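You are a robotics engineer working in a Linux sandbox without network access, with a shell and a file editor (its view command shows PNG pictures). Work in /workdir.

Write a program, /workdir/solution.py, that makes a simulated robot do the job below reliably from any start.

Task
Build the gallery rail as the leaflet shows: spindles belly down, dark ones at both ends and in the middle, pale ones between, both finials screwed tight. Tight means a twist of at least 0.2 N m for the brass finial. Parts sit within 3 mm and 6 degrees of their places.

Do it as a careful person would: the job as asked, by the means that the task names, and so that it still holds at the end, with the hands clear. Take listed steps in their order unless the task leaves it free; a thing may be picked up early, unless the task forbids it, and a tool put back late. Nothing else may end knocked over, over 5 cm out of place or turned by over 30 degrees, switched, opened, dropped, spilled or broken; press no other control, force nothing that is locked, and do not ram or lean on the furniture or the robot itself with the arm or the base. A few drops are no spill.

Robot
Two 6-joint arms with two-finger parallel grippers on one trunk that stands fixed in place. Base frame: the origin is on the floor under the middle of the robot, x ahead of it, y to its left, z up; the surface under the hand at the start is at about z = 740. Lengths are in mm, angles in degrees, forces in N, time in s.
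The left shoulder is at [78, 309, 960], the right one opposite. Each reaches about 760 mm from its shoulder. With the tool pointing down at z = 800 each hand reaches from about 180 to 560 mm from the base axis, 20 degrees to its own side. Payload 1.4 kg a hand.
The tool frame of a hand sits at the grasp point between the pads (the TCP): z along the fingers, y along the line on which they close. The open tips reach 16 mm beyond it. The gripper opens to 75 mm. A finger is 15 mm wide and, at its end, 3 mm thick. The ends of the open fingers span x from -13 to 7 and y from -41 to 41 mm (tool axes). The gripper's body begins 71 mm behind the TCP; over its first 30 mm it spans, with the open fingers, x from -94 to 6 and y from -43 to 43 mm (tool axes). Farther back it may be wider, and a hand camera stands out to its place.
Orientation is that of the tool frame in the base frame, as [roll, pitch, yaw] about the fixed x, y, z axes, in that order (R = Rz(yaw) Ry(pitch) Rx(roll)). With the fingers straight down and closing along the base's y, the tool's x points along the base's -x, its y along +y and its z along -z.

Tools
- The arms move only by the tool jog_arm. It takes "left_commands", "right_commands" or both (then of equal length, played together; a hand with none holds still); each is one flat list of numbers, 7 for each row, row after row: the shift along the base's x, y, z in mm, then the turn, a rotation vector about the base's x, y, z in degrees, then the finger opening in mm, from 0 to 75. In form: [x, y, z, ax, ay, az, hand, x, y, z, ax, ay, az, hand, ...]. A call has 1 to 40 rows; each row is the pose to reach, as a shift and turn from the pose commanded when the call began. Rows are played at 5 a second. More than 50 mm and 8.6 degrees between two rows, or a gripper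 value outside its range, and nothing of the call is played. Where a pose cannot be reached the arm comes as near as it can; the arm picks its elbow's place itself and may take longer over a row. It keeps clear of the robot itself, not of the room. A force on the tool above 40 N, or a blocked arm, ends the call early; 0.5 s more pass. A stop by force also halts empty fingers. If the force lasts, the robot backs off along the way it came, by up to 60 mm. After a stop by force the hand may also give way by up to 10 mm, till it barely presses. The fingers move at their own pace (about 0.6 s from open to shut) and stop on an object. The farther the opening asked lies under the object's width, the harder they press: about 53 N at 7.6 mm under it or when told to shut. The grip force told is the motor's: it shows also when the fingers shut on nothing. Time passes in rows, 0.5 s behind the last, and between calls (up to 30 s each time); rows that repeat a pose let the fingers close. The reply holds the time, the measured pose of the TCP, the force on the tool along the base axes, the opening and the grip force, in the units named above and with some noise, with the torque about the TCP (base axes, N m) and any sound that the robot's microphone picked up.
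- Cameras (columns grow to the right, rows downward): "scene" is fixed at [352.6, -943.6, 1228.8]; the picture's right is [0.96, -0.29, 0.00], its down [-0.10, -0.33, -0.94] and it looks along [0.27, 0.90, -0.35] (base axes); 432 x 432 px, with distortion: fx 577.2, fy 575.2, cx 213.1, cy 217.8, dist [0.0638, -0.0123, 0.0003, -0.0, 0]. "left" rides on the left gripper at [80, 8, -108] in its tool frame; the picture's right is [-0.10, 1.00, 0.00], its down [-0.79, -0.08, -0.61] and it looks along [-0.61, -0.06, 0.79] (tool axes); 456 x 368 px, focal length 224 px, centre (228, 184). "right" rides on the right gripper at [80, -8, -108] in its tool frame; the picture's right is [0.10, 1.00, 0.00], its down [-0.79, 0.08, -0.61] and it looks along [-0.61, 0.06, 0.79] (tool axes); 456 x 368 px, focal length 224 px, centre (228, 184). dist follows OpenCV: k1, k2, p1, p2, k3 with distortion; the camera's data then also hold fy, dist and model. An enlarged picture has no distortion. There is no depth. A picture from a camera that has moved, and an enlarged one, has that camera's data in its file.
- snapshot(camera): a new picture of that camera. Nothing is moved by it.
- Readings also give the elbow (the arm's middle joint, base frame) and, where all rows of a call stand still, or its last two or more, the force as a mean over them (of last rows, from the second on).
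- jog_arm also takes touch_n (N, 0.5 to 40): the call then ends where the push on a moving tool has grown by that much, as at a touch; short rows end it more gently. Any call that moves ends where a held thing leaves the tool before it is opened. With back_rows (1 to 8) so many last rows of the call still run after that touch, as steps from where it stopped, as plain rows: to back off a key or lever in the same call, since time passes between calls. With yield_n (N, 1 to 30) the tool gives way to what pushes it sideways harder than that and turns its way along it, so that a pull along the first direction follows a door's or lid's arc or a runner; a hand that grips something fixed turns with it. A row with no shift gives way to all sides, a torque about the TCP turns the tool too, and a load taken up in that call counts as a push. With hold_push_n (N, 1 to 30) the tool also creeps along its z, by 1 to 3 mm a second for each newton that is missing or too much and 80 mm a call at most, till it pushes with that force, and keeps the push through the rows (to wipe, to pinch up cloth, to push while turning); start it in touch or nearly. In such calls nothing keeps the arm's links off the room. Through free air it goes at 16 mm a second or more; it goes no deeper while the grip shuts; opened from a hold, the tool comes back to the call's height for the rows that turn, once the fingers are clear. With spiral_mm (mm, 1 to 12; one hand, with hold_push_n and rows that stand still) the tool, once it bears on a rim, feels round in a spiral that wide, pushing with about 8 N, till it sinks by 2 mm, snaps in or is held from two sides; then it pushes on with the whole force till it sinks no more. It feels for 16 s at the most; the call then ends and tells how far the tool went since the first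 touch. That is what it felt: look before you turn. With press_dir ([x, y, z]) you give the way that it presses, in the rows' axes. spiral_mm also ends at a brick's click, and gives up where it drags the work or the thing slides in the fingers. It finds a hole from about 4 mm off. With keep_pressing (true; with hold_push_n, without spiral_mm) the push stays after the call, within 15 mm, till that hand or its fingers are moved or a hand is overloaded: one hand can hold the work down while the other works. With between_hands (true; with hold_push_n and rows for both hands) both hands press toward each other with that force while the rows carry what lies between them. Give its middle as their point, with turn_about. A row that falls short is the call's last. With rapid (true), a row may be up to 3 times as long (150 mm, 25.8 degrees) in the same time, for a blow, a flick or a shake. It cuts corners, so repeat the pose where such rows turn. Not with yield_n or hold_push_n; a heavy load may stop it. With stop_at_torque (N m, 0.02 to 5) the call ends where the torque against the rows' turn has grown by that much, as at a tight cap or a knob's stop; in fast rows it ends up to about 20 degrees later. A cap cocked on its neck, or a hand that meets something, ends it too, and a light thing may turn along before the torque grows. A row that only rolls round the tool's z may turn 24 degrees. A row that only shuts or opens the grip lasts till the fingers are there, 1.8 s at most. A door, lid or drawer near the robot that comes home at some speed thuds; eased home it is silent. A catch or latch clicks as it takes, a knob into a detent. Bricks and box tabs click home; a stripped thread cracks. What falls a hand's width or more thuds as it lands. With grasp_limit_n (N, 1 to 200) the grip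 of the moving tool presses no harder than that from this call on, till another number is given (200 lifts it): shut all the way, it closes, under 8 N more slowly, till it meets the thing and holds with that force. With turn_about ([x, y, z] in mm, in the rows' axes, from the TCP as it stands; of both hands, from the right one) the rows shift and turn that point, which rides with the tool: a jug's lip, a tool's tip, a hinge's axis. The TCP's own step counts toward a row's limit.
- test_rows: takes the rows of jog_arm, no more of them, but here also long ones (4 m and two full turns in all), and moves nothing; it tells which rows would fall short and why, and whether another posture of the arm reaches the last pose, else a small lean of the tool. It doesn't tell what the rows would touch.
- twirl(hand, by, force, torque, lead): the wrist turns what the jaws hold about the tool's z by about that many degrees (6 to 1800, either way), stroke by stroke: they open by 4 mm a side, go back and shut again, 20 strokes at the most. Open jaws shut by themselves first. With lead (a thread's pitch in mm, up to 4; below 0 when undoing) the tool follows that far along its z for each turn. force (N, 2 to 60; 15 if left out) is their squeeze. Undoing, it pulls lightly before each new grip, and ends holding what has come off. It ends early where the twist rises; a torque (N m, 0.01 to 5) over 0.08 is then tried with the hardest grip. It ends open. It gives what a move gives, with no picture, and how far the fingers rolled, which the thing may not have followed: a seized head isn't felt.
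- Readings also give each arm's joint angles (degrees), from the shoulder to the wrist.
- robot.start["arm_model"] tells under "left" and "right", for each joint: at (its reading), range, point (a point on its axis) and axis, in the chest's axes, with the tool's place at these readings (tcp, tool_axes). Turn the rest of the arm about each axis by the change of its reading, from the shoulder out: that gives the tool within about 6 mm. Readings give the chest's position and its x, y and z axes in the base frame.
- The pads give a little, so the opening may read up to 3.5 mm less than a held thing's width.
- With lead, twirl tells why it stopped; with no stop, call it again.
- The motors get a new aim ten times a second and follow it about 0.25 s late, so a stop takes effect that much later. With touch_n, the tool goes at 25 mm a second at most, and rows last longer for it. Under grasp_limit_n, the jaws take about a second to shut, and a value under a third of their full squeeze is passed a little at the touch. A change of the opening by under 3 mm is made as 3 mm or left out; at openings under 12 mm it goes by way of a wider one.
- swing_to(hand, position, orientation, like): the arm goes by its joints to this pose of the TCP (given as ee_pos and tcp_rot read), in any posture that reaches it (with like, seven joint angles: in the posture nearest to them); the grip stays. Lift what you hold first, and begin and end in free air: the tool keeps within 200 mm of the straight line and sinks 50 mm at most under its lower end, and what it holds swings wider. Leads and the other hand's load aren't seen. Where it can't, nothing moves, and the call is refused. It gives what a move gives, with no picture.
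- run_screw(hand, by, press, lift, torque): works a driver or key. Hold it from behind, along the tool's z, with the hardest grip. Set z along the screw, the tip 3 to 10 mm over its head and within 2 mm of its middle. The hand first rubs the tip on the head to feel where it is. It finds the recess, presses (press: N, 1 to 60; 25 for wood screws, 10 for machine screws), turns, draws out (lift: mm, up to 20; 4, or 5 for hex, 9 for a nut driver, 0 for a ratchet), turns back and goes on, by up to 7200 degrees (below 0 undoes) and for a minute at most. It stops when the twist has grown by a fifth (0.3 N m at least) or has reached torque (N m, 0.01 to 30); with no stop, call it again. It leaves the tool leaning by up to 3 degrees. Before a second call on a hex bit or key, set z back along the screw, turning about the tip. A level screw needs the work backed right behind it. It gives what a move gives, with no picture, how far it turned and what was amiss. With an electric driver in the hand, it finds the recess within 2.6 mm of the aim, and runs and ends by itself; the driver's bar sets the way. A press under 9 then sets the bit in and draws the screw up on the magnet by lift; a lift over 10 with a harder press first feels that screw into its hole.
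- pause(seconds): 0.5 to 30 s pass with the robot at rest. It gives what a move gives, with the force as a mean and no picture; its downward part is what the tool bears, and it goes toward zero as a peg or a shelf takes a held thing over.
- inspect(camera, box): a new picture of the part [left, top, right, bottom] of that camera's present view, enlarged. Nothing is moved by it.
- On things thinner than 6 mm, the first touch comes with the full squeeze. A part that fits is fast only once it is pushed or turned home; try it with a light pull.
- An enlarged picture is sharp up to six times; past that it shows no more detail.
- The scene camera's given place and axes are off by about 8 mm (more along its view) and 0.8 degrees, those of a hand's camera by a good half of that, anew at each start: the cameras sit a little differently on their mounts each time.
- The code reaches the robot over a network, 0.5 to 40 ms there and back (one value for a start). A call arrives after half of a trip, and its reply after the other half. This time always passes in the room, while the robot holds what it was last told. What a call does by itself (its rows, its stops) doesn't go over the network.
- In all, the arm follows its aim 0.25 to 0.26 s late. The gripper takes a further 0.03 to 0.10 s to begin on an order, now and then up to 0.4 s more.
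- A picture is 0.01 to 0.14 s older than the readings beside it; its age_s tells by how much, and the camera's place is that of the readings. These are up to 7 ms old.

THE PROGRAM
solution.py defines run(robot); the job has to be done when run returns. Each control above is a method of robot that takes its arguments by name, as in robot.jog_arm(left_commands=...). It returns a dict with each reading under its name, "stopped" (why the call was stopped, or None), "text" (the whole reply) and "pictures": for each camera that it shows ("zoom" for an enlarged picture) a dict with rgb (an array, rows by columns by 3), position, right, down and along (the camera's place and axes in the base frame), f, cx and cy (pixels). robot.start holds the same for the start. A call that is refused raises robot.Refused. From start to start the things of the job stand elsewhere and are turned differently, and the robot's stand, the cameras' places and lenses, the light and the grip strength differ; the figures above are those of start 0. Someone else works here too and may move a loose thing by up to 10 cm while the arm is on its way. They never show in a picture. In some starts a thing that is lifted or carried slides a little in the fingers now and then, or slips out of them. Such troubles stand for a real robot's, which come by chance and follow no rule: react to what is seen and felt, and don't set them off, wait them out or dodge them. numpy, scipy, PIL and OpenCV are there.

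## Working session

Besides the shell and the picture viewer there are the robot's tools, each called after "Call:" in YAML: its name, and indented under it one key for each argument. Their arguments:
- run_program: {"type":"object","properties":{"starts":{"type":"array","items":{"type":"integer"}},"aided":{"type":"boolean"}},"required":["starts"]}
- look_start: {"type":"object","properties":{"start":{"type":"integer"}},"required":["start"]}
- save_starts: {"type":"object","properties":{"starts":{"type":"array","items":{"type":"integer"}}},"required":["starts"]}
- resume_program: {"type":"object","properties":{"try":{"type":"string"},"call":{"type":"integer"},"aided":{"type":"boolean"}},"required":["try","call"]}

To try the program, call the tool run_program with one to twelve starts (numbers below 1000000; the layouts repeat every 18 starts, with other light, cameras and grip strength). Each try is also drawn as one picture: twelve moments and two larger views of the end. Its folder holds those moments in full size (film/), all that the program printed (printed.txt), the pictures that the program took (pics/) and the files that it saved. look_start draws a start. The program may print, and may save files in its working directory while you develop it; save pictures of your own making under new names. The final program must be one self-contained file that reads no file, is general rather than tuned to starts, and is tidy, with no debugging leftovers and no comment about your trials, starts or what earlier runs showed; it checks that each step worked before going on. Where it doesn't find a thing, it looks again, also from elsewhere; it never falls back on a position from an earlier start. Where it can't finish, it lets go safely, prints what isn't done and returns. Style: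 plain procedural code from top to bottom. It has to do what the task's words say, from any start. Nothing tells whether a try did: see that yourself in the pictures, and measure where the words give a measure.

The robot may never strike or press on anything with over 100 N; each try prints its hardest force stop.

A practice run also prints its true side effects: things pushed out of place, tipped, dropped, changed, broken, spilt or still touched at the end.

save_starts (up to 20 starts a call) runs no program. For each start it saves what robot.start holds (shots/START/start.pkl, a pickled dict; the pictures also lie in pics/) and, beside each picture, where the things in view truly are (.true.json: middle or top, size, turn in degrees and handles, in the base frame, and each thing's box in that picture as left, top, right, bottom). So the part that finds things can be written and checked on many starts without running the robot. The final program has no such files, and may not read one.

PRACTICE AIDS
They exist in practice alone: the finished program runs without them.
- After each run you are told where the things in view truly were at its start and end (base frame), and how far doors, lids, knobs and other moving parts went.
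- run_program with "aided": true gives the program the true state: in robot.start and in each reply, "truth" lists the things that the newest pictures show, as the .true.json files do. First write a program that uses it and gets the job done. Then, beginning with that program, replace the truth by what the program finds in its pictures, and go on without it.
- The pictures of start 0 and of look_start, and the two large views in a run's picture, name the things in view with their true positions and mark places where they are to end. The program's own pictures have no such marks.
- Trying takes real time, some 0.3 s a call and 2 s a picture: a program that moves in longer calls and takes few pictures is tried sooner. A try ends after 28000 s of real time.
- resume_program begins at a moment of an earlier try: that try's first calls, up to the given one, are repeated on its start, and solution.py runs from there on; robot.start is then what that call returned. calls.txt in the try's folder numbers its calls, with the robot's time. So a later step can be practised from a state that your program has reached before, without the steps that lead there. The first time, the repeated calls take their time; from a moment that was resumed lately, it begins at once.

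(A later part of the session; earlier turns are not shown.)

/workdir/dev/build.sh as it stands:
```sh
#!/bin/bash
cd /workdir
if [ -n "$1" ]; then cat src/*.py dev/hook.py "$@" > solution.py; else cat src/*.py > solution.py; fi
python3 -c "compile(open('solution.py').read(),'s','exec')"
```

```bash
cd /workdir; cat src/70_skills.py
```

```text
# ---------------------------------------------------------------- taking and setting down

def sag(job, hand):
    """How far the tool is above its command; this grows when it bears on something."""
    return read_pose(job, hand)[0][2] - job["command"][hand][0][2]


def misses_of(job, aims):
    """How far the tools are from their aims, each given as (a point in the tool, the place where it belongs)."""
    misses = {hand: placed(here(job, hand), point) - place for hand, (point, place) in aims.items()}
    if len(aims) == len(job["load"]) == 2:
        # Hands that hold one rail can't work off different misses along it.
        along = unit(aims["left"][1] - aims["right"][1])
        excess = along * ((misses["left"] - misses["right"]) @ along) / 2
        misses = {hand: misses[hand] - SIDE[hand] * excess for hand in HANDS}
    return misses


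def steer(job, misses, rises):
    """One step that works off some of the tools' sideways misses."""
    play(job, {hand: [shifted(job["command"][hand], np.r_[np.clip(-0.7 * miss[:2], -2.5, 2.5), rises[hand]])]
               for hand, miss in misses.items()})
    check_loads(job)


def wiggle(job, hands, radius):
    circles = [radius * yawed(angle)[:, 0] for angle in range(0, 720, 60)] + [ZERO]
    play(job, {hand: [shifted(job["command"][hand], shift) for shift in circles] for hand in hands})


def creep(job, aims, end, tolerance, slack=0):
    """Lowers the tools step by step, steering them over their aims, till they are end mm above them.

    The joints stick and lag, so each step goes by the readings. What comes to rest more than slack mm early
    has caught on an edge, and is wiggled. Tells whether the tools got there.
    """
    radii = [1.5, 2, 2.5, 3, 4]
    for _ in range(60):
        misses = misses_of(job, aims)
        if any(np.linalg.norm(miss[:2]) > 30 for miss in misses.values()):
            raise Trouble("a hand didn't get where it was sent")
        aligned = all(np.linalg.norm(miss[:2]) < tolerance or miss[2] < -2 for miss in misses.values())
        resting = {hand: sag(job, hand) > 9 for hand in aims}
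        short = [hand for hand, miss in misses.items() if miss[2] > end + slack * resting[hand]]
        if aligned and not short:
            return True
        if any(resting[hand] for hand in short):
            if not radii:
                return False
            wiggle(job, aims, radii.pop(0))
            misses = misses_of(job, aims)
        heights = {hand: miss[2] - max(end, 0) for hand, miss in misses.items()}
        sinking = [hand for hand in short if (aligned or heights[hand] > 4) and sag(job, hand) < 11]
        steer(job, misses, {hand: -np.clip(0.6 * height - 1.2, 1.2, 7) * (hand in sinking) for hand, height in heights.items()})
    return False


def ease_up(job, hands, height):
    """Raises the tools straight up, step by step."""
    aims = {hand: (ZERO, here(job, hand)[0]) for hand in hands}
    for _ in range(int(height / 2) + 6):
        misses = misses_of(job, aims)
        if all(miss[2] > height for miss in misses.values()):
            return
        steer(job, misses, dict.fromkeys(hands, 4))


def nudge(job, shifts, step=3):
    """Shifts the hands' commands, whatever the tools then do."""
    return play(job, line(job, job["command"], {hand: shifted(job["command"][hand], shift) for hand, shift in shifts.items()}, step))


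def ends_of(kind, pose):
    return along_axis(pose, np.array([0, length_of(kind)]))


def look_again(job, hand, thing, search):
    """Fits a loose part anew from close by. Tells whether it rests in the way that it seemed to."""
    kind = thing["kind"]
    view = look_at(job, hand, ends_of(kind, thing["pose"]), radius_of(kind) + search + 6)

    def tried(pose):
        return fit_resting([view], kind, thing["colour"], pose, solids(job, thing), search, 2 * search + 2)

    fits = [tried(thing["pose"])]
    if kind == "finial" and search > 3 and fits[0][1] < 0.7:
        fits += [tried(pose) for pose in finial_rests(middle_of(thing), solids(job))]
    pose, fit = max(fits, key=lambda option: option[1] + 0.1 * (option is fits[0]))
    if fit < GOOD_FIT:
        # A part that the gallery hides from here has to be taken on the earlier looks.
        if job["top"]["seat"] and hidden_share(view, core_points(kind, thing["pose"]), solids(job, thing)) > 0.6:
            return True
        thing.update(seen=False, seat=None)
        raise Trouble(f"a {kind} isn't where it was")
    if thing["on"] and not thing["seat"]:
        set_pose(job, thing["on"], shifted(thing["on"]["pose"], pose[0] - thing["pose"][0]))
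    thing["pose"] = pose
    return pose is fits[0][0]


def make_way(job, hand, point):
    """Parks the other hand if it is near where a hand has to go."""
    if SIDE[hand] * (point[1] - here(job, OTHER[hand])[0][1]) < 300:
        park(job, [OTHER[hand]])


def first_sight(job, hand, thing, tool):
    """The highest pose on the way down to a grip from which the hand's camera sees the whole part."""
    arm, top = job["arm"][hand], approach(tool)
    for share in np.linspace(1, 0.3, 8):
        pose = shifted(tool, share * (top[0] - tool[0]))
        if project(dict(arm, camera=compose(pose, true_mount(arm))), ends_of(thing["kind"], thing["pose"]))[0][:, 1].min() > 25:
            break
    return pose


def take(job, thing, plan):
    """Grips a part as planned, and lifts it clear. Gives False if the part rests otherwise than the plan has it."""
    kind, hand, tool = thing["kind"], plan["hand"], plan["tool"]
    on_part = compose(inverse(thing["pose"]), tool)
    job["opening"][hand] = plan["opening"]
    make_way(job, hand, tool[0])
    fly(job, {hand: approach(tool)})
    travel(job, {hand: first_sight(job, hand, thing, tool)}, 15)
    if not look_again(job, hand, thing, 9):
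        return False
    travel(job, {hand: shifted(compose(thing["pose"], on_part), 10 * UP)}, 15)
    look_again(job, hand, thing, 3)
    tool = compose(thing["pose"], on_part)
    if not creep(job, {hand: (ZERO, tool[0])}, 2, 1.2, 3):
        raise Trouble(f"the {hand} hand doesn't get down to a {kind}")
    set_fingers(job, {hand: 0})
    if not 2 * GRIP_RADIUS[kind] - 7 < gap(job, hand) < plan["opening"] - 11:
        set_fingers(job, {hand: plan["opening"]})
        raise Trouble(f"the {hand} hand missed a {kind}")
    # The jaws have centred the part between them.
    offset = compose(inverse(here(job, hand)), tool)
    job["load"][hand] = kind, compose((offset[0] * [1, 0, 1], offset[1]), plan["held"])
    job["carried"] = thing
    thing.update(seen=False, on=None)
    ease_up(job, [hand], TENON if kind == "spindle" else 3)
    travel(job, {hand: approach(tool, job["load"][hand])}, 15)
    return True


def relax(job, hands):
    """Takes the strain out of the arms, so that they don't jump when the fingers open."""
    play(job, {hand: [read_pose(job, hand)] for hand in hands})


def let_go(job, openings):
    """Opens the fingers and takes them up clear."""
    job.update(load={}, carried=None)
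    relax(job, openings)
    set_fingers(job, openings)
    travel(job, {hand: approach(here(job, hand)) for hand in openings}, 12)
    rise(job, openings)


def fit_load(job, hand, views):
    """Fits the held part, which may have slid along its length or swung between the pads."""
    kind, held = job["load"][hand]
    tool = views[0]["tool"]
    pose, closing = compose(tool, held), tool[1][:, 1]
    axis, across = pose[1][:, 2], np.cross(pose[1][:, 2], closing)
    for search in (4, 14):
        freedoms = [slide(axis, search, search), slide(closing, 2, 1), slide(across, 3, 3),
                    swivel(closing, tool[0], search, 1.5 * search - 4), swivel(across, tool[0], 1)]
        fitted, share, _ = fit_outline(views, kind, pose, freedoms)
        if share > 0.5:
            job["load"][hand] = kind, compose(inverse(tool), fitted)
            return
    raise Trouble(f"the {kind} in the {hand} hand can't be made out")


def set_down(job, hand, goal):
    """Sets the carried part on the table."""
    kind, held = job["load"][hand]
    make_way(job, hand, goal[0])
    fly(job, {hand: above(compose(goal, inverse(held)), (kind, held))})
    travel(job, {hand: compose(shifted(goal, 15 * UP), inverse(held))}, 15)
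    if not creep(job, {hand: (held[0], goal[0])}, 1.5, 5, 15):
        raise Trouble(f"a {kind} doesn't get down to the table")
    nudge(job, {hand: -4 * UP})
    job["carried"].update(pose=(np.r_[placed(here(job, hand), held[0])[:2], goal[0][2]], goal[1]), seen=True)
    let_go(job, {hand: gap(job, hand) + 16})


def set_aside(job, thing, plan, reserved=()):
    """Moves a part to an open place as planned; with no plan, it grips it as best it can."""
    plan = plan or makeshift_grip(job, thing, reserved)
    if not plan:
        thing["seen"] = False
        raise Trouble(f"a {thing['kind']} can't be gripped where it is")
    if take(job, thing, plan):
        set_down(job, plan["hand"], plan["goal"])


def put_away(job):
    """Puts the carried part on an open place: on its end if it can stand, else as flat as the grip allows."""
    (hand, load), = job["load"].items()
    kind, balls, spots = load[0], cloud(solids(job)), free_spots(job, job["carried"])
    for tilt in (0, 90, 70, 50, 30, 10)[kind == "spindle":]:
        lift = radius_of(kind) * np.sin(np.radians(tilt)) * UP
        goals = [(spot + lift, yawed(angle) @ turn([0, way * tilt, 0]))
                 for spot in spots for angle in range(0, 360, 20) for way in (1, -1)]
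        goal, cost = best_goal(job, hand, load, goals, balls, here(job, hand)[0])
        if cost < np.inf:
            return set_down(job, hand, goal)
    raise Trouble(f"there is no place to put a {kind} down")


def bring(job, thing, goals):
    """Gets a part in hand with a grip that suits one of the goals, setting it down in between as needed. Gives hand and goal."""
    if thing is job["carried"]:
        (hand, load), = job["load"].items()
        goal, cost = best_goal(job, hand, load, goals, cloud(solids(job)), here(job, hand)[0])
        if cost < np.inf:
            return hand, goal
        put_away(job)
    for regrips in range(6):
        plan = best_grip(job, thing, goals)
        aside = None if plan and (regrips or plan["at goal"] < 9) else step_aside(job, thing, goals)
        if aside or not plan:
            set_aside(job, thing, aside)
        elif take(job, thing, plan):
            return plan["hand"], plan["goal"]
    raise Trouble(f"no grip on a {thing['kind']} suits its seat")


# ---------------------------------------------------------------- drawing the rails near

def look_round(job, change):
    """Looks over the table with both hands and finds all loose things anew."""
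    views = []
    for hand in HANDS:
        make_way(job, hand, ZERO)
        job["opening"][hand] = 0
        for spot in ROUND:
            fly(job, {hand: lookout(hand, np.add(spot, change))})
            views += look_wide(job, hand)
            for view in views[-2:] if hand in job["load"] else ():
                kind, held = job["load"][hand]
                view["free"] = free_mask(view) * (1 - silhouette(view, [(kind, compose(view["tool"], held))], 4))
    survey(job, views)


def look_at_rail(job, hand, rail, search):
    """Fits a rail anew from close by. Its holes repeat, so the end of one that lies bare has to be where the wood ends."""
    kind = rail["kind"]
    near = on_board(kind, rail["pose"], SIDE[hand] * 180)
    view = look_at(job, hand, on_board(kind, rail["pose"], SIDE[hand] * np.array([100, 245])), 40)
    freedoms = [slide(way, search, search) for way in np.eye(3)[:2]] + [swivel(UP, near, 0.5)]
    pose, share, found = fit_outline([view], kind, rail["pose"], freedoms, in_the_way([view], near[None], solids(job, rail), 90))
    (within, beyond), shown = colour_at([view], "red", on_board(kind, pose, SIDE[hand] * np.array([[228], [262]]), [-8, 0, 8]))
    off_end = (shown[0].all() and within.mean() < 0.3) or (kind == "top" and beyond.mean() > 0.7)
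    if share < GOOD_FIT or found < 30 or (off_end and not rail["seat"]):
        raise Trouble(f"the {kind} rail isn't where it was")
    return pose


def locate_rail(job, rail, search):
    """Fits a rail anew, each hand looking at its own end. Gives its pose as each hand sees it."""
    poses = {hand: look_at_rail(job, hand, rail, search) for hand in HANDS}
    left, right = (on_board(rail["kind"], poses[hand], SIDE[hand] * 180) for hand in HANDS)
    set_pose(job, rail, (np.r_[(left + right)[:2] / 2, rail["pose"][0][2]], yawed(heading(left - right))))
    return poses


def draw_near(job):
    """Clears the way and draws both rails toward the robot, holding the bottom one by its rods."""
    bottom, top = job["bottom"], job["top"]
    path = rail_path(job)
    shoved = board_pose([WORK_X - RAILS_APART, top["pose"][0][1], 90])
    swept = [("bottom", pose) for pose in [bottom["pose"]] + path]
    swept += [("top", (place, pose[1])) for pose in (top["pose"], shoved) for place in np.linspace(top["pose"][0], shoved[0], 6)]
    for thing in job["things"]:
        loose = thing["kind"] in PROFILE and thing["seen"] and not thing["on"]
        for _ in range(2 * loose):
            if min(distance_to(*place, ends_of(thing["kind"], thing["pose"])).min() for place in swept) < 30:
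                set_aside(job, thing, step_aside(job, thing, reserved=swept), swept)
    handles = {hand: at_end(job, "post", SIDE[hand]) or at_end(job, "rod", SIDE[hand]) for hand in HANDS}
    tools = {hand: handle_grip(job, hand, handles[hand], path) for hand in HANDS}
    openings = {hand: opening_for(handles[hand]["kind"]) + 6 for hand in HANDS}
    job["opening"].update(openings)
    fly(job, {hand: approach(tools[hand]) for hand in HANDS})
    on_rail = {hand: compose(inverse(bottom["pose"]), tools[hand]) for hand in HANDS}
    tools = {hand: compose(pose, on_rail[hand]) for hand, pose in locate_rail(job, bottom, 7).items()}
    travel(job, {hand: shifted(tools[hand], 10 * UP) for hand in HANDS}, 15)
    creep(job, {hand: (ZERO, tools[hand][0]) for hand in HANDS}, 3, 1.5)
    set_fingers(job, dict.fromkeys(HANDS, 0))
    if any(gap(job, hand) < 2 for hand in HANDS):
        raise Trouble("the bottom rail's rods were missed")
    on_rail = {hand: compose(inverse(bottom["pose"]), here(job, hand)) for hand in HANDS}
    for pose in path:
        travel(job, {hand: compose(pose, on_rail[hand]) for hand in HANDS}, 10)
    set_pose(job, bottom, path[-1])
    set_pose(job, top, shoved if top["pose"][0][0] > shoved[0][0] else top["pose"])
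    let_go(job, openings)
    locate_rail(job, bottom, 10)


# ---------------------------------------------------------------- setting parts in

def across_view(view, point, search):
    """The two freedoms of shifting that a view can tell at a point."""
    ray = unit(point - view["camera"][0])
    sideways = unit(np.cross(ray, UP))
    return [slide(sideways, 4, search), slide(np.cross(sideways, ray), 0.5, search)]


def shift_gallery(job, point, shift):
    """Notes that one point of the gallery has shifted, taking it that the far end has kept still."""
    middle, axes = job["bottom"]["pose"]
    along, across = (point - middle) @ axes[:, 0], shift @ axes[:, 1]
    swing = across * along / (along ** 2 + ROD_AT ** 2)
    set_pose(job, job["bottom"], (middle + shift - swing * along * axes[:, 1], yawed(np.degrees(swing)) @ axes))


def sight(job, hand, seat):
    """Looks with both hands at the held part and at the rail or rod that takes it. Gives the point where it enters."""
    kind, held = job["load"][hand]
    host = {"post": at_end(job, "rod", seat[2]), "spindle": job["bottom"], "finial": job["top"]}[kind]
    part, pose = (kind, compose(here(job, hand), held)), host["pose"]
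    mouth = expected = seat_pose(job, seat)[0] + seat[4] * UP
    points = np.vstack([ends_of(*part), mouth - 10 * UP])
    views = [look_at(job, hand, points, 30), look_at(job, OTHER[hand], points, 20)]
    for view in views:
        others = in_the_way([view], mouth[None], solids(job, host), 130) + [part]
        turning, fits = [swivel(UP, mouth, 0.2)] * (host["kind"] in BOARD), []
        for search in (2, 7, 16):
            if len(fits) < 2 or max(share for _, share, _ in fits) < 0.7:
                fits.append(fit_outline([view], host["kind"], pose, across_view(view, mouth, search) + turning, others))
        fitted, share, found = max(fits, key=lambda fit: fit[2])
        if share < 0.35 or found < 15:
            raise Trouble(f"the place for a {kind} can't be made out")
        shift = compose(fitted, compose(inverse(pose), standing(mouth)))[0] - mouth
        if view is views[0]:
            pose, mouth = fitted, mouth + shift
        else:
            view.update(camera=shifted(view["camera"], -shift), tool=shifted(view["tool"], -shift),
                        beside=[(views[0]["tool"], views[0]["gap"])])
            del view["free"]
    fit_load(job, hand, views)
    if np.linalg.norm((mouth - expected)[:2]) > 2.5:
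        shift_gallery(job, expected, (mouth - expected) * [1, 1, 0])
    if kind == "finial":
        # The rod has some play in the top rail's hole.
        rod = standing(mouth - length_of("rod") * UP)
        others = [("top", pose), ("post", rod), (kind, compose(views[0]["tool"], job["load"][hand][1]))]
        rod, share, found = fit_outline(views, "rod", rod, [slide(way, 1, 1.5) for way in np.eye(3)[:2]], others)
        if share > 0.4 and found > 10:
            return along_axis(rod, length_of("rod"))
    return mouth


def straighten(job, hand):
    """Turns the held part upright about its foot, if it leans."""
    tool = here(job, hand)
    foot, axes = compose(tool, job["load"][hand][1])
    if np.linalg.norm(axes[:2, 2]) > np.radians(1.5):
        rotation, (p, commanded) = shortest_turn(axes[:, 2], UP), job["command"][hand]
        end = p + (rotation - np.eye(3)) @ (tool[0] - foot), rotation @ commanded
        play(job, line(job, job["command"], {hand: end}, 3))


def set_in(job, hand, goal, seat):
    """Brings the held part over its socket or rod, steers it in and presses it home, looking before each step."""
    kind, depth = seat[0], seat[4]
    hover = compose(shifted(goal, (depth + 20) * UP), inverse(job["load"][hand][1]))
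    fly(job, {hand: above(hover, job["load"][hand]), OTHER[hand]: watch_pose(job, OTHER[hand], goal[0] + depth * UP, hover)})
    travel(job, {hand: hover}, 15)
    for step in itertools.count():
        mouth = sight(job, hand, seat)
        foot = job["load"][hand][1][0]
        height = placed(here(job, hand), foot)[2] - mouth[2]
        # The wrist gives about as much as a finial sinks, so only a look tells that it is on its thread.
        if kind == "finial" and height < -depth / 2:
            break
        if step > (13 if height > 1.8 else 16):
            raise Trouble(f"a {kind} doesn't go in")
        if height > 1.8:
            straighten(job, hand)
        if height > 10:
            creep(job, {hand: (foot, mouth)}, 5, 1)
        elif height > 1.8:
            aim = mouth + 0.8 * (step > 3) * yawed(70 * step)[:, 0]
            home = (creep(job, {hand: (foot, aim)}, -min(5, depth / 2), 0.6)
                    and creep(job, {hand: (foot, mouth - depth * UP)}, 1.5, 5, min(4, depth / 3)))
            if kind != "finial":
                if home:
                    break
                ease_up(job, [hand], mouth[2] + 4 - placed(here(job, hand), foot)[2])
        else:
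            ease_up(job, [hand], 4 - height)
    nudge(job, {hand: -(5 + max(0, placed(here(job, hand), foot)[2] - goal[0][2] - 2)) * UP})
    wiggle(job, [hand], 1.5)


def next_part(job, kind):
    """The loose part to build in next, and its seat: from the left, and spindles from the ends inward."""
    seats = open_seats(job, kind)
    parts = [thing for thing in job["things"]
             if thing["kind"] == kind and not thing["seat"] and (thing["seen"] or thing is job["carried"])]
    if not parts:
        raise Trouble(f"a {kind} is missing")
    middle = job["bottom"]["pose"][0][1]
    thing = min(parts, key=lambda part: (part is not job["carried"], part["pose"][0][1] < middle,
                                         part["pose"][0][0] if kind == "spindle" else -part["pose"][0][1]))
    side = -1 if thing["pose"][0][1] < middle and (kind == "spindle" or len(parts) == 1) else 1
    return thing, max((seat for seat in seats if seat[1] == thing["colour"]), key=lambda seat: side * seat[2])


def fit_part(job, kind):
    """Builds in one post, spindle or finial, and looks whether it stands in its seat."""
    thing, seat = next_part(job, kind)
    hand, goal = bring(job, thing, spins(seat_pose(job, seat)[0]))
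    set_in(job, hand, goal, seat)
    goal = seat_pose(job, seat)
    thing.update(pose=goal, seen=True, turns=0.0)
    let_go(job, {hand: opening_for(kind)})
    views = [look_at(job, looking, ends_of(kind, goal), 25) for looking in HANDS]
    thing["seen"] = max(fit_resting([view], kind, thing["colour"], goal, solids(job, thing), 3)[1] for view in views) > GOOD_FIT
    if not thing["seen"]:
        raise Trouble(f"a {kind} doesn't stand in its seat")
    thing.update(on=job["bottom"], seat=seat)
```

```bash
cd /workdir; cat src/75_top.py src/80_screw.py src/90_main.py; cat dev/full.py dev/hook.py dev/stress.py
```

```text
# ---------------------------------------------------------------- the top rail

def end_grip(job, hand, poses):
    """The best pose, in the top rail's frame, for a tool that holds it across near one end through some poses."""
    balls, options = cloud(solids(job, job["top"])), []
    for along, pitch in itertools.product(range(150, 200, 10), range(0, 41, 5)):
        grip = np.array([SIDE[hand] * along, 0, 0.0]), tool_rotation(90 + SIDE[hand] * 90, pitch)
        grip = shifted(grip, (3 - finger_points(grip, 0)[:, 2].min()) * UP)
        tools = [compose(pose, grip) for pose in poses]
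        view = dict(job["arm"][hand], camera=compose(grip, true_mount(job["arm"][hand])))
        row = project(view, np.array([SIDE[hand] * (ROD_AT + 14), 0, -45]))[0][1]
        cost = sum(pose_cost(job, hand, tool, shifted(tool, 45 * UP), opening_for("top"), balls) for tool in tools)
        options.append((cost + max(0, 16 - row) + row / 30, grip))
    cost, grip = min(options, key=lambda option: option[0])
    if cost == np.inf:
        raise Trouble("the top rail can't be gripped where it is")
    return grip


def carry_top(job, pose, step):
    travel(job, {hand: compose(pose, inverse(held)) for hand, (_, held) in job["load"].items()}, step)


def take_top(job, goal):
    """Grips the top rail with both hands, so as to suit a goal, and lifts it over the gallery's height."""
    top = job["top"]
    job["opening"].update(dict.fromkeys(HANDS, opening_for("top")))
    grips = {hand: end_grip(job, hand, [top["pose"], goal]) for hand in HANDS}
    fly(job, {hand: approach(compose(top["pose"], grips[hand])) for hand in HANDS})
    locate_rail(job, top, 22)
    travel(job, {hand: shifted(compose(top["pose"], grips[hand]), 22 * UP) for hand in HANDS}, 15)
    seen = locate_rail(job, top, 4)
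    creep(job, {hand: (ZERO, placed(seen[hand], grips[hand][0])) for hand in HANDS}, 1, 1.2)
    set_fingers(job, dict.fromkeys(HANDS, 0))
    if any(abs(gap(job, hand) + 2 - BOARD["top"][1]) > 4 for hand in HANDS):
        raise Trouble("the top rail was missed")
    job["load"].update({hand: ("top", compose(inverse(here(job, hand)), seen[hand])) for hand in HANDS})
    job["carried"] = top
    if top["seat"]:
        ease_up(job, HANDS, top["seat"][4] + 3)
        top["pose"] = goal
    top.update(seen=False, on=None, seat=None)
    carry_top(job, shifted(top["pose"], (CLEAR + 8 - TABLE) * UP), 12)


def lay_top(job):
    """Lays the carried top rail back on the table."""
    top = job["top"]
    travel(job, {hand: shifted(here(job, hand), max(0, CLEAR + 20 - here(job, hand)[0][2]) * UP) for hand in job["load"]}, 8)
    for height in (CLEAR - TABLE, 15):
        carry_top(job, shifted(top["pose"], height * UP), 10)
    creep(job, {hand: (ZERO, compose(top["pose"], inverse(held))[0]) for hand, (_, held) in job["load"].items()}, 1, 5, 15)
    top["seen"] = True
    let_go(job, dict.fromkeys(HANDS, opening_for("top")))


def take_off_top(job):
    """Takes the top rail off again and lays it in front of the gallery."""
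    take_top(job, compose(job["bottom"]["pose"], standing([0, RAILS_APART, 0])))
    lay_top(job)


def check_gallery(job):
    """Looks with both hands whether all posts and spindles still stand in their seats."""
    middle = job["bottom"]["pose"][0] * [0, 1, 0]
    fly(job, {hand: shifted(lookout(hand, GALLERY_LOOKOUT), middle) for hand in HANDS})
    views = [view for hand in HANDS for view in look_wide(job, hand)]
    find_gallery(job, views)
    if not job["bottom"]["seen"] or lose_missing(job, views):
        raise Trouble("the gallery isn't as it was built")


def sight_end(job, hand):
    """Looks at the held rail's end and at the rod beside it. Gives the aim that brings the rail's hole onto the rod."""
    hole, rod = SIDE[hand] * ROD_AT * np.eye(3)[0], at_end(job, "rod", SIDE[hand])["pose"]
    rail = compose(here(job, hand), job["load"][hand][1])
    view = look_at(job, hand, np.array([placed(rail, hole), placed(rail, 0.8 * hole), along_axis(rod, 75)]), 24)
    lengthwise, across, _ = rail[1].T
    freedoms = [slide(lengthwise, 8, 14), slide(across, 3, 3), slide(UP, 1), swivel(across, view["tool"][0], 0.5),
                swivel(UP, view["tool"][0], 0.5)]
    rail, share, _ = fit_outline([view], "top", rail, freedoms)
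    if share < GOOD_FIT:
        raise Trouble(f"the top rail in the {hand} hand can't be made out")
    job["load"][hand] = "top", compose(inverse(view["tool"]), rail)
    rod, share, _ = fit_outline([view], "stem", rod, [slide(way, 6, 8) for way in np.eye(3)[:2]], [("top", rail)])
    if share < GOOD_FIT:
        raise Trouble("the rods aren't where they were")
    return placed(job["load"][hand][1], hole), along_axis(rod, length_of("rod"))


def fit_top(job):
    """Sets the top rail on the rods and the spindles, and presses it home."""
    seat, = open_seats(job, "top")
    pose, depth = seat_pose(job, seat), seat[4]
    take_top(job, pose)
    for _ in range(4):
        carry_top(job, shifted(pose, (depth + 16) * UP + 45 * pose[1][:, 1]), 10)
        aims = {hand: sight_end(job, hand) for hand in HANDS}
        carry_top(job, shifted(pose, (depth + 14) * UP), 8)
        home = {hand: (point, place - depth * UP) for hand, (point, place) in aims.items()}
        if creep(job, aims, -6, 0.6) and creep(job, home, 1.5, 5, 3):
            nudge(job, dict.fromkeys(HANDS, -10 * UP))
            job["top"].update(pose=pose, seen=True, on=job["bottom"], seat=seat)
            return let_go(job, dict.fromkeys(HANDS, opening_for("top")))
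        ease_up(job, HANDS, depth)
    raise Trouble("the top rail doesn't go on")


# ---------------------------------------------------------------- screwing the finials down

def yaw_of(tool):
    return heading(np.cross(tool[1][:, 1], UP))


def stroke_ends(job, hand, finial, centre):
    """The yaws, from and to, of the least awkward clockwise stroke about an upright line."""
    balls, yaws = cloud(solids(job, finial)), np.arange(165, -166, -15)
    tools = [(centre, tool_rotation(yaw, 0)) for yaw in yaws]
    costs = np.array([pose_cost(job, hand, tool, approach(tool), opening_for("finial"), balls) for tool in tools])
    for steps in (11, 9, 7, 5):
        sums = [costs[first:first + steps + 1].sum() for first in range(len(yaws) - steps)]
        if min(sums) < np.inf:
            return yaws[np.argmin(sums)], yaws[np.argmin(sums) + steps]
    raise Trouble("there is no room to turn a finial")


def roll(job, hand, centre, yaw, step, **options):
    """Turns an upright tool about its point to a yaw, by some degrees a row. Tells why it was stopped."""
    start = yaw + wrap(yaw_of(here(job, hand)) - yaw + 90 * np.sign(step)) - 90 * np.sign(step)
    yaws = np.r_[np.arange(start, yaw, step), yaw, yaw]
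    return play(job, {hand: [motor_pose(job, hand, (centre, tool_rotation(each, 0))) for each in yaws]}, **options)


def centre_on(job, hand, centre):
    for _ in range(4):
        misses = misses_of(job, {hand: (ZERO, centre)})
        if np.linalg.norm(misses[hand][:2]) < 1:
            return
        steer(job, misses, {hand: 0})


def hold_gallery(job, hand):
    """Grips the top rail near one end, so that the gallery can't swing round."""
    top = job["top"]
    grip = end_grip(job, hand, [top["pose"]])
    job["opening"][hand] = opening_for("top")
    fly(job, {hand: above(shifted(compose(top["pose"], grip), 35 * UP))})
    creep(job, {hand: (ZERO, placed(look_at_rail(job, hand, top, 14), grip[0]))}, 2, 1)
    set_fingers(job, {hand: 0})
    if abs(gap(job, hand) + 2 - BOARD["top"][1]) > 4:
        raise Trouble("the top rail was missed")


def twist_of(job, hand):
    """The torque against a clockwise turn, beyond what is read while a finial runs free."""
    return job["reading"][hand + "_ft_torque"][2] - min(0.12, np.median(job["idle"][hand]))


def tighten(job, hand, centre, last, twists):
    """Turns on in small steps, to a last yaw at most, and adds each step's twist to a list. Tells whether it got tight."""
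    for yaw in np.arange(yaw_of(here(job, hand)) - 5, last, -5):
        if play(job, {hand: [motor_pose(job, hand, (centre, tool_rotation(yaw, 0)))] * 2}):
            raise Trouble("the turning of a finial was stopped")
        twists.append(twist_of(job, hand))
        # Single readings are rough, so it takes a run of high ones, or many that are high enough.
        if np.sum(twists[-5:]) / 5 > TWIST or np.sum(np.greater(twists, LEAST_TWIST)) > 26:
            return True
    return False


def screw_down(job, finial):
    """Screws a finial home stroke by stroke, the last ones slowly, while the other hand holds the gallery."""
    hand, opening = "left" if finial["seat"][2] > 0 else "right", opening_for("finial")
    centre = seat_pose(job, finial["seat"])[0] + (GRIP_AT["finial"] - 3) * UP
    first, last = stroke_ends(job, hand, finial, centre)
    park(job, [hand])
    hold_gallery(job, OTHER[hand])
    job["opening"][hand] = opening
    fly(job, {hand: (centre + 32 * UP, tool_rotation(first, 0))})
    centre[:2] = on_board("top", look_at_rail(job, hand, job["top"], 14), finial["seat"][2])[:2]
    creep(job, {hand: (ZERO, centre)}, 2, 1)
    snug, twists = finial["turns"] > FINIAL_TURNS, []
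    while finial["turns"] < FINIAL_TURNS + 3:
        centre_on(job, hand, centre)
        set_fingers(job, {hand: 0})
        if abs(gap(job, hand) + 2 - 2 * GRIP_RADIUS["finial"]) > 4:
            finial.update(seen=False, seat=None)
            raise Trouble("a finial was missed")
        before = here(job, hand)
        if snug:
            finial["tight"] = tighten(job, hand, centre - UP, last, twists)
        else:
            stopped = roll(job, hand, centre - 2 * UP, last, -7.5, stop_at_torque=0.15)
            snug = bool(stopped) or twist_of(job, hand) > 0.12
            job["idle"][hand] += [job["reading"][hand + "_ft_torque"][2]] * (not snug)
        after = here(job, hand)
        finial["turns"] += abs(wrap(yaw_of(before) - yaw_of(after) - 90) + 90) / 360
        finial["pose"] = shifted(seat_pose(job, finial["seat"]), -min(finial["turns"], FINIAL_TURNS) * UP)
        if finial["tight"]:
            return let_go(job, {hand: opening, OTHER[hand]: opening_for("top")})
        if not snug:
            # The finial's axis lies about midway between the tool's places before and after half a turn.
            centre[:2] = (before[0] + after[0])[:2] / 2
        relax(job, [hand])
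        set_fingers(job, {hand: opening})
        roll(job, hand, centre, first, 7.5)
    raise Trouble("a finial doesn't get tight")


# ---------------------------------------------------------------- the job

def begin(robot):
    job = {"robot": robot, "reading": dict(robot.start), "opening": dict.fromkeys(HANDS, 75), "lag": dict.fromkeys(HANDS, 0.0),
           "arm": {hand: read_arm(robot.start, hand) for hand in HANDS}, "load": {}, "carried": None, "things": [],
           "idle": {hand: [0.06] for hand in HANDS}}
    job["command"] = {hand: read_pose(job, hand) for hand in HANDS}
    return job


def take_stock(job):
    """Calibrates the arms and finds all things."""
    park(job, HANDS)
    rails, views = calibrate(job)
    for kind, colour, count in KIT:
        for _ in range(count):
            thing = new_thing(job, kind, colour, rails.get(kind))
            if kind in RAILS:
                job[kind] = thing
    for side in (1, -1):
        seat = "rod", None, side * ROD_AT, BOARD["bottom"][2], 0
        new_thing(job, "rod", None, seat_pose(job, seat), job["bottom"], seat)
    survey(job, views)


def build(job):
    """Does the leaflet's steps that are still open."""
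    for kind in RAILS:
        if not job[kind]["seen"]:
            raise Trouble(f"the {kind} rail is missing")
    step = next((kind for kind in ("post", "spindle", "top", "finial") if open_seats(job, kind)), None)
    distance = on_board("bottom", job["bottom"]["pose"], [-ROD_AT, ROD_AT])[:, 0].max()
    too_far = distance > WORK_X + 25 and step in ("post", "spindle", "top")
    if job["carried"] and (too_far or job["carried"]["kind"] != step):
        put_away(job)
    if job["top"]["seat"] and step in ("post", "spindle"):
        take_off_top(job)
    if too_far:
        draw_near(job)
    for kind in ("post", "spindle"):
        while open_seats(job, kind):
            fit_part(job, kind)
    if open_seats(job, "top"):
        check_gallery(job)
        fit_top(job)
        check_gallery(job)
    while open_seats(job, "finial") or loose_finials(job):
        if loose_finials(job) and not job["carried"]:
            screw_down(job, loose_finials(job)[0])
        else:
            fit_part(job, "finial")


def loose_finials(job):
    return [thing for thing in job["things"] if thing["kind"] == "finial" and thing["seat"] and not thing["tight"]]


def free_hands(job):
    """Opens the hands that carry nothing, lays the top rail back, and lifts both hands clear."""
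    relax(job, HANDS)
    if job["carried"] and job["carried"]["kind"] == "top":
        lay_top(job)
    for hand, (kind, held) in list(job["load"].items()):
        # A finial that has caught its thread would take the gallery along.
        ways = [placed(here(job, hand), held[0]) - seat_pose(job, seat)[0] for seat in open_seats(job, "finial")]
        if kind == "finial" and any(way[2] < 2.5 and np.linalg.norm(way) < 20 for way in ways):
            job.update(load={}, carried=None)
    set_fingers(job, {hand: 0 if hand in job["load"] else min(75, gap(job, hand) + 14) for hand in HANDS})
    travel(job, {hand: approach(here(job, hand), job["load"].get(hand)) for hand in HANDS}, 10)
    rise(job, HANDS)


def left_undone(job):
    steps = [f"{len(open_seats(job, kind))} {name} not set" for kind, name in
             (("post", "post(s)"), ("spindle", "spindle(s)"), ("top", "top rail"), ("finial", "finial(s)")) if open_seats(job, kind)]
    return steps + ["a finial not tight" for _ in loose_finials(job)]


def run(robot):
    job = begin(robot)
    for attempt in range(12):
        try:
            if attempt:
                free_hands(job)
            if job["things"]:
                look_round(job, ELSEWHERE[(attempt - 1) % 3])
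            else:
                take_stock(job)
            build(job)
            break
        except (Trouble, robot.Refused) as trouble:
            print(f"Looking again: {trouble}.")
    try:
        free_hands(job)
        if job["carried"]:
            put_away(job)
        park(job, HANDS)
    except (Trouble, robot.Refused) as trouble:
        print(f"The hands aren't clear: {trouble}.")
    undone = left_undone(job)
    print("Not done: " + ", ".join(undone) + "." if undone else "The gallery rail is built, and both finials are tight.")


# ======== dev hooks
import pickle,time,traceback,sys,os,glob
np.set_printoptions(precision=2,suppress=True,linewidth=200)
_OUT=open('out.txt','w'); VIEWS=[]; JOB={}
def log(*a):
    j=JOB.get('job'); print('[%5.0f c%d v%d]'%(j['reading']['time_s'] if j else 0,JOB.get('calls',0),len(VIEWS)),*a,file=_OUT,flush=True)
class Counted:
    def __init__(s,r): s.r=r; s.start=r.start; s.Refused=r.Refused
    def __getattr__(s,n):
        def f(**k):
            r=getattr(s.r,n)(**k)
            JOB['calls']=JOB.get('calls',0)+1
            if r.get('truth'): JOB['truth']=r['truth']
            extra=[l for l in r['text'].split('\n') if not l.startswith(('left_','right_','chest','time_s','taken','left joints','right joints','truth')) and 'times; it has' not in l]
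            if extra or r.get('stopped'): log('   <',n,r.get('stopped'),'|'.join(extra)[:400])
            return r
        return f
_begin=begin
def begin(robot):
    JOB['job']=_begin(Counted(robot)); return JOB['job']
_look=look
def look(job,hand,box=None):
    v=_look(job,hand,box); v['n']=len(VIEWS); v['call']=JOB['calls']; w={k:x for k,x in v.items() if k!='rgb'}; w['load']=dict(job['load']); w['solids']=solids(job); VIEWS.append(w); return v
def dump(name='views.pkl',**extra):
    j=JOB['job']
    pickle.dump(dict(views=VIEWS,arm=j['arm'],fits=FITS,**extra),open(name,'wb'))
def checkpoint(name):
    j=JOB['job']; state={k:x for k,x in j.items() if k!='robot'}; state['reading']={k:x for k,x in j['reading'].items() if k not in('pictures','truth')}
    pickle.dump(state,open('ck_%d.pkl'%JOB['calls'],'wb')); log('CHECKPOINT',name,JOB['calls'])
def restore(robot):
    """finds the checkpoint whose readings match robot.start"""
    for f in sorted(glob.glob('/workdir/runs/*/ck_*.pkl'),reverse=True):
        s=pickle.load(open(f,'rb'))
        if abs(s['reading']['time_s']-robot.start['time_s'])<0.5 and all(np.abs(np.subtract(s['reading'][h+'_ee_pos'],robot.start[h+'_ee_pos'])).max()<6 for h in HANDS):
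            s['reading'].update(robot.start)
            s['robot']=Counted(robot); JOB['job']=s; JOB['calls']=int(f.split('ck_')[1][:-4]); log('restored',f); return s
    raise RuntimeError('no checkpoint')
FITS=[]
_fit_outline=fit_outline
def fit_outline(views,kind,pose,freedoms,others=()):
    r=_fit_outline(views,kind,pose,freedoms,others)
    caller=sys._getframe(1).f_code.co_name; c2=sys._getframe(2).f_code.co_name
    stack=[f.name for f in traceback.extract_stack()]
    if 'n' in views[0] and not {'survey','calibrate'}&set(stack):
        for v in views: FITS.append(dict(n=v['n'],camera=v['camera'],tool=v['tool'],beside=v.get('beside',[]),kind=kind,start=pose,pose=r[0],share=r[1],found=r[2],caller=caller,others=list(others),freedoms=freedoms))
        ref=0 if kind not in BOARD else np.clip((views[0]['tool'][0]-pose[0])@pose[1][:,0],-235,235)*np.eye(3)[0]
        log('    fit',caller,kind,'v%d'%views[0]['n'],'share %.2f n %d'%(r[1],r[2]),'moved',r[0][0]+r[0][1]@(ref+ZERO)-pose[0]-pose[1]@(ref+ZERO),'turn',turn_vector(r[0][1]@pose[1].T))
    return r
def desc(t): return '%s yaw %.0f pitch %.0f'%(t[0].round(1),heading(np.cross(t[1][:,1],UP)),pitch_of(t))
def traced(name,fmt):
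    f=globals()[name]
    def g(*a,**k):
        log('>',name,fmt(*a,**k)); return f(*a,**k)
    globals()[name]=g
def show_things(job):
    for t in job['things']: log('  thing',t['kind'],t['colour'],None if t['pose'] is None else (t['pose'][0].round(1),'up' if upright(t['pose']) else 'LYING %.0f'%heading(t['pose'][1][:,2]),round(heading(t['pose'][1][:,0]))),'' if t['seen'] else 'UNSEEN','done' if t['seat'] else '')
_creep=creep; _play=play; TRACK=[]
def play(job,paths,**o):
    r=_play(job,paths,**o)
    if TRACK: TRACK[-1]()
    return r
def creep(job,aims,end,tolerance,slack=0):
    rows=[]
    def f(): rows.append('|'.join('%.1f,%.1f,%.1f'%tuple(placed(here(job,h),p)-q) for h,(p,q) in aims.items()))
    f(); TRACK.append(f); TROWS[0]=rows
    try: r=_creep(job,aims,end,tolerance,slack)
    finally: TRACK.pop()
    log('    creep',end,r,len(rows),' '.join(rows),'lag',*['%.1f'%sag(job,h) for h in aims]); return r
TROWS=[[]]; _wiggle=wiggle
def wiggle(job,hands,radius):
    TROWS[0].append('W%.1f'%radius); return _wiggle(job,hands,radius)
_ease_up=ease_up
def ease_up(job,hands,height):
    rows=[]; p0={h:here(job,h)[0] for h in hands}
    def f(): rows.append('|'.join('%.1f,%.1f,%.1f'%tuple(here(job,h)[0]-p0[h]) for h in hands))
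    TRACK.append(f)
    try: _ease_up(job,hands,height)
    finally: TRACK.pop()
    log('    ease_up',' '.join(rows))
_set_fingers=set_fingers
def set_fingers(job,openings,**o):
    before={h:here(job,h)[0] for h in openings}
    r=_set_fingers(job,openings,**o); log('    fingers',openings,[(before[h].round(1),(here(job,h)[0]-before[h]).round(1),gap(job,h),job['reading'][h+'_grip_force']) for h in openings]); return r
traced('take',lambda job,thing,plan:(plan['hand'],thing['kind'],thing['colour'],desc(plan['tool']),'->',desc(compose(plan['goal'],inverse(plan['held']))),round(plan['cost'],1)))
VERBOSE=[0]
_play2=play
def play(job,paths,**o):
    r=_play2(job,paths,**o)
    if VERBOSE[0]:
        for h,path in paths.items():
            rp=read_pose(job,h); c=job['command'][h]; q=read_joints(job,h); qc,miss=solve_joints(job['arm'][h],c,q)
            log('      play',h,len(path),'cmd',c[0].round(1),'read-cmd',(rp[0]-c[0]).round(1),turn_vector(rp[1]@c[1].T).round(1),'q',np.array(job['reading'][h+'_joint angles']),'dq',(q-qc).round(2),'F',job['reading'][h+'_force'])
    return r

def after(name,f):
    g=globals()[name]
    def h(*a,**k):
        r=g(*a,**k); f(r,*a,**k); return r
    globals()[name]=h
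_Tinit=Trouble.__init__
def _init(s,*a): log('TROUBLE',*a,'@',' < '.join(f.name for f in traceback.extract_stack()[-2:-9:-1] if f.name not in('h','g'))); _Tinit(s,*a)
Trouble.__init__=_init
after('take_stock',lambda r,job:(show_things(job),checkpoint('stock')))
after('look_round',lambda r,job,*a:(show_things(job),checkpoint('round')))
after('draw_near',lambda r,job:checkpoint('drawn'))
after('fit_part',lambda r,job,k:checkpoint(k))
after('fit_top',lambda r,job:checkpoint('top'))
after('screw_down',lambda r,job,f:(log('TIGHT turns %.2f'%f['turns']),checkpoint('tight')))
def _rolled(r,job,hand,centre,yaw,step,**o):
    if step<0: rd=job['reading']; log('    roll',step,'stop' if r else '','miss',(here(job,hand)[0]-centre).round(1),'centre',centre.round(1),'yaw %.1f'%yaw_of(here(job,hand)),'T',rd[hand+'_ft_torque'][2])
after('roll',_rolled)
_tighten=tighten
def tighten(job,hand,centre,last,tw):
    rows=[]; TRACK.append(lambda:rows.append('%.0f:%.2f(%.0f,%.0f)'%(yaw_of(here(job,hand)),twist_of(job,hand),*(here(job,hand)[0]-centre)[:2])))
    try: return _tighten(job,hand,centre,last,tw)
    finally: TRACK.pop(); log('    tighten idle %.2f'%np.median(job['idle'][hand]),' '.join(rows))
_fit_resting=fit_resting
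def fit_resting(views,kind,colour,pose,known,search,turning=0):
    r=_fit_resting(views,kind,colour,pose,known,search,turning); c=sys._getframe(1).f_code.co_name
    if c in('look_again','find_in_seats','find_gallery','lose_missing') or sys._getframe(2).f_code.co_name in('fit_part','lose_missing'): log('    resting',c,kind,colour,'fit %.2f'%r[1])
    return r
_run=run
def run(robot):
    try: _run(robot)
    except Exception: log(traceback.format_exc()); print('CRASH',traceback.format_exc()[-300:])
    dump()
def _sighted(r,job,hand,seat):
    part=compose(here(job,hand),job['load'][hand][1]); log('    sight foot',(part[0]-r).round(1),'tilt',np.degrees(part[1][:2,2]).round(1),'mouth',r.round(1))
after('sight',_sighted)
# deliberate drops of wooden parts, and a skipped spindle
ST={'n':0,'fits':0}
_b2=begin
def begin(robot):
    rng=ST['rng']=np.random.default_rng(int(np.abs(robot.start['left_ee_pos']).sum()*10))
    ST['drops']={int(rng.integers(0,2)),*map(int,rng.choice(np.arange(2,10),2,replace=False))}; ST['skip']=rng.random()<0.6; log('PLAN',ST['drops'],ST['skip'])
    return _b2(robot)
_set_in=set_in
def set_in(job,hand,goal,seat):
    k=10-len(open_seats(job,'post'))-len(open_seats(job,'spindle')); rng=ST['rng']
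    if seat[0]!='finial' and k in ST['drops']:
        ST['drops'].discard(k)
        a,b=here(job,hand)[0],goal[0]; place=a+rng.uniform(0,1)*(b-a)+rng.normal(0,25,3); place[2]=800
        pose=over_all(job,hand,(place,here(job,hand)[1])); log('DROP at',seat[0],pose[0]); fly(job,{hand:pose})
        set_fingers(job,{hand:50}); set_fingers(job,{hand:0}); check_loads(job)
    return _set_in(job,hand,goal,seat)
_fp=fit_part; _cg=check_gallery
def fit_part(job,kind):
    if kind=='spindle' and ST['skip'] is not False and ST['skip']!='done' and len(open_seats(job,kind))==1 and not job['carried']:
        thing,seat=next_part(job,kind); thing.update(pose=seat_pose(job,seat),seen=True,on=job['bottom'],seat=seat); ST['skip']='done'; ST['blind']=True; log('SKIPPED'); return
    return _fp(job,kind)
def check_gallery(job):
    if ST.pop('blind',0): return
    return _cg(job)
_so=screw_down
def screw_down(job,f): log('END OF TEST'); f['tight']=True
```

```bash
cd /workdir; dev/build.sh dev/full.py; cp -r src src_bak_053; cat src/40_calib.py | sed -n 1,60p; cat dev/sum.sh dev/lg.sh
```

```text
# ---------------------------------------------------------------- colours and holes

def colour_ratios(view):
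    log = np.log(cv2.GaussianBlur(view["rgb"].astype(np.float32), (0, 0), 1.0) + 6)
    return log[..., :1] - log[..., 1:]


def table_grey(view):
    """The log ratios red/green and red/blue of the table's top in a wide view."""
    ratios = colour_ratios(view)
    rows, columns = np.mgrid[4:ratios.shape[0]:8, 4:ratios.shape[1]:8].reshape(2, -1)
    ground = on_plane(view, np.c_[columns, rows], TABLE)
    table = (free_mask(view)[rows, columns] > 0) & (np.abs(ground[:, :2] - [460, 0]) < [230, 560]).all(1)
    found = ratios[rows, columns][table | (table.sum() < 60)]
    return np.median(found[found[:, 1] <= np.percentile(found[:, 1], 75)], axis=0)


def ramp(values, low, high):
    return np.clip((values - low) / (high - low), 0, 1).astype(np.float32)


def colour_map(view, colour):
    """How much (0 to 1) each pixel looks like any wood, the red wood, the blocks' wood or brass."""
    if ("colour", colour) not in view:
        red, warm = np.moveaxis(colour_ratios(view) - view["grey"], -1, 0)
        ruddy = red - 0.33 * warm
        view["colour", colour] = free_mask(view) * {
            "wood": lambda: ramp(warm, 0.22, 0.4),
            "red": lambda: ramp(warm, 0.3, 0.5) * ramp(ruddy, 0.085, 0.12),
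            "tan": lambda: ramp(warm, 0.25, 0.42) * ramp(ruddy, 0.125, 0.095) * ramp(ruddy, -0.04, 0),
            "brass": lambda: ramp(warm, 0.3, 0.55) * ramp(ruddy, 0.005, -0.025)}[colour]()
    return view["colour", colour]


def find_holes(view):
    """Pixel places of small dark spots with wood all round them."""
    red = cv2.GaussianBlur(view["rgb"][..., 0].astype(np.float32), (0, 0), 0.8)
    ground = cv2.morphologyEx(red, cv2.MORPH_CLOSE, cv2.getStructuringElement(cv2.MORPH_ELLIPSE, (33, 33)))
    labels, _ = ndimage.label(red < 0.65 * ground)
    wood, spots = colour_map(view, "wood"), []
    for label, box in enumerate(ndimage.find_objects(labels), 1):
        if any(part.start < 4 or part.stop > size - 4 for part, size in zip(box, red.shape)):
            continue
        box = tuple(slice(part.start - 4, part.stop + 4) for part in box)
        spot = labels[box] == label
        if not 5 <= spot.sum() < 900:
            continue
        wide = ndimage.binary_dilation(spot, iterations=2)
        ring = ndimage.binary_dilation(wide, iterations=2) & ~wide
        light = np.median(red[box][ring])
        if wood[box][ring].mean() > 0.9 and red[box][spot].min() < 0.58 * light:
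            weight = ramp(red[box], 0.85 * light, 0.5 * light) * wide
            spots.append((np.mgrid[box] * weight).sum((1, 2))[::-1] / weight.sum())
    return np.array(spots).reshape(-1, 2)


def board_pose(place):
    """The pose of a board that lies on the table at (x, y, heading)."""
    return np.array([place[0], place[1], TABLE]), yawed(place[2])

#!/bin/bash
# sum.sh RUN : troubles and tightening per start
for r in /workdir/runs/$1*; do echo "== $(basename $r) $(tail -1 $r/out.txt | cut -c1-20)"; grep "TROUBLE\|Traceback\|TIGHT\|left the tool\|thud\|crack\|force" $r/out.txt | cut -c1-${W:-150} | head -${N:-8}; grep " tighten" $r/out.txt | awk '{printf "   tighten n=%d:",NF-7; for(i=NF-5;i<=NF;i++){s=$i; sub(/.*:/,"",s); sub(/\(.*/,"",s); printf " %s",s} print ""}'; done
#!/bin/bash
# lg.sh RUN [from] [to] : log lines by robot time, without bulk
f=$(ls -d /workdir/runs/$1* | head -1)/out.txt
awk -v a=${2:-0} -v b=${3:-99999} '{t=$0; sub(/^\[ */,"",t); t=t+0; if($0 !~ /^\[/ || (t>=a && t<=b)) print}' $f | grep -v "  thing" | cut -c1-${W:-220}
```

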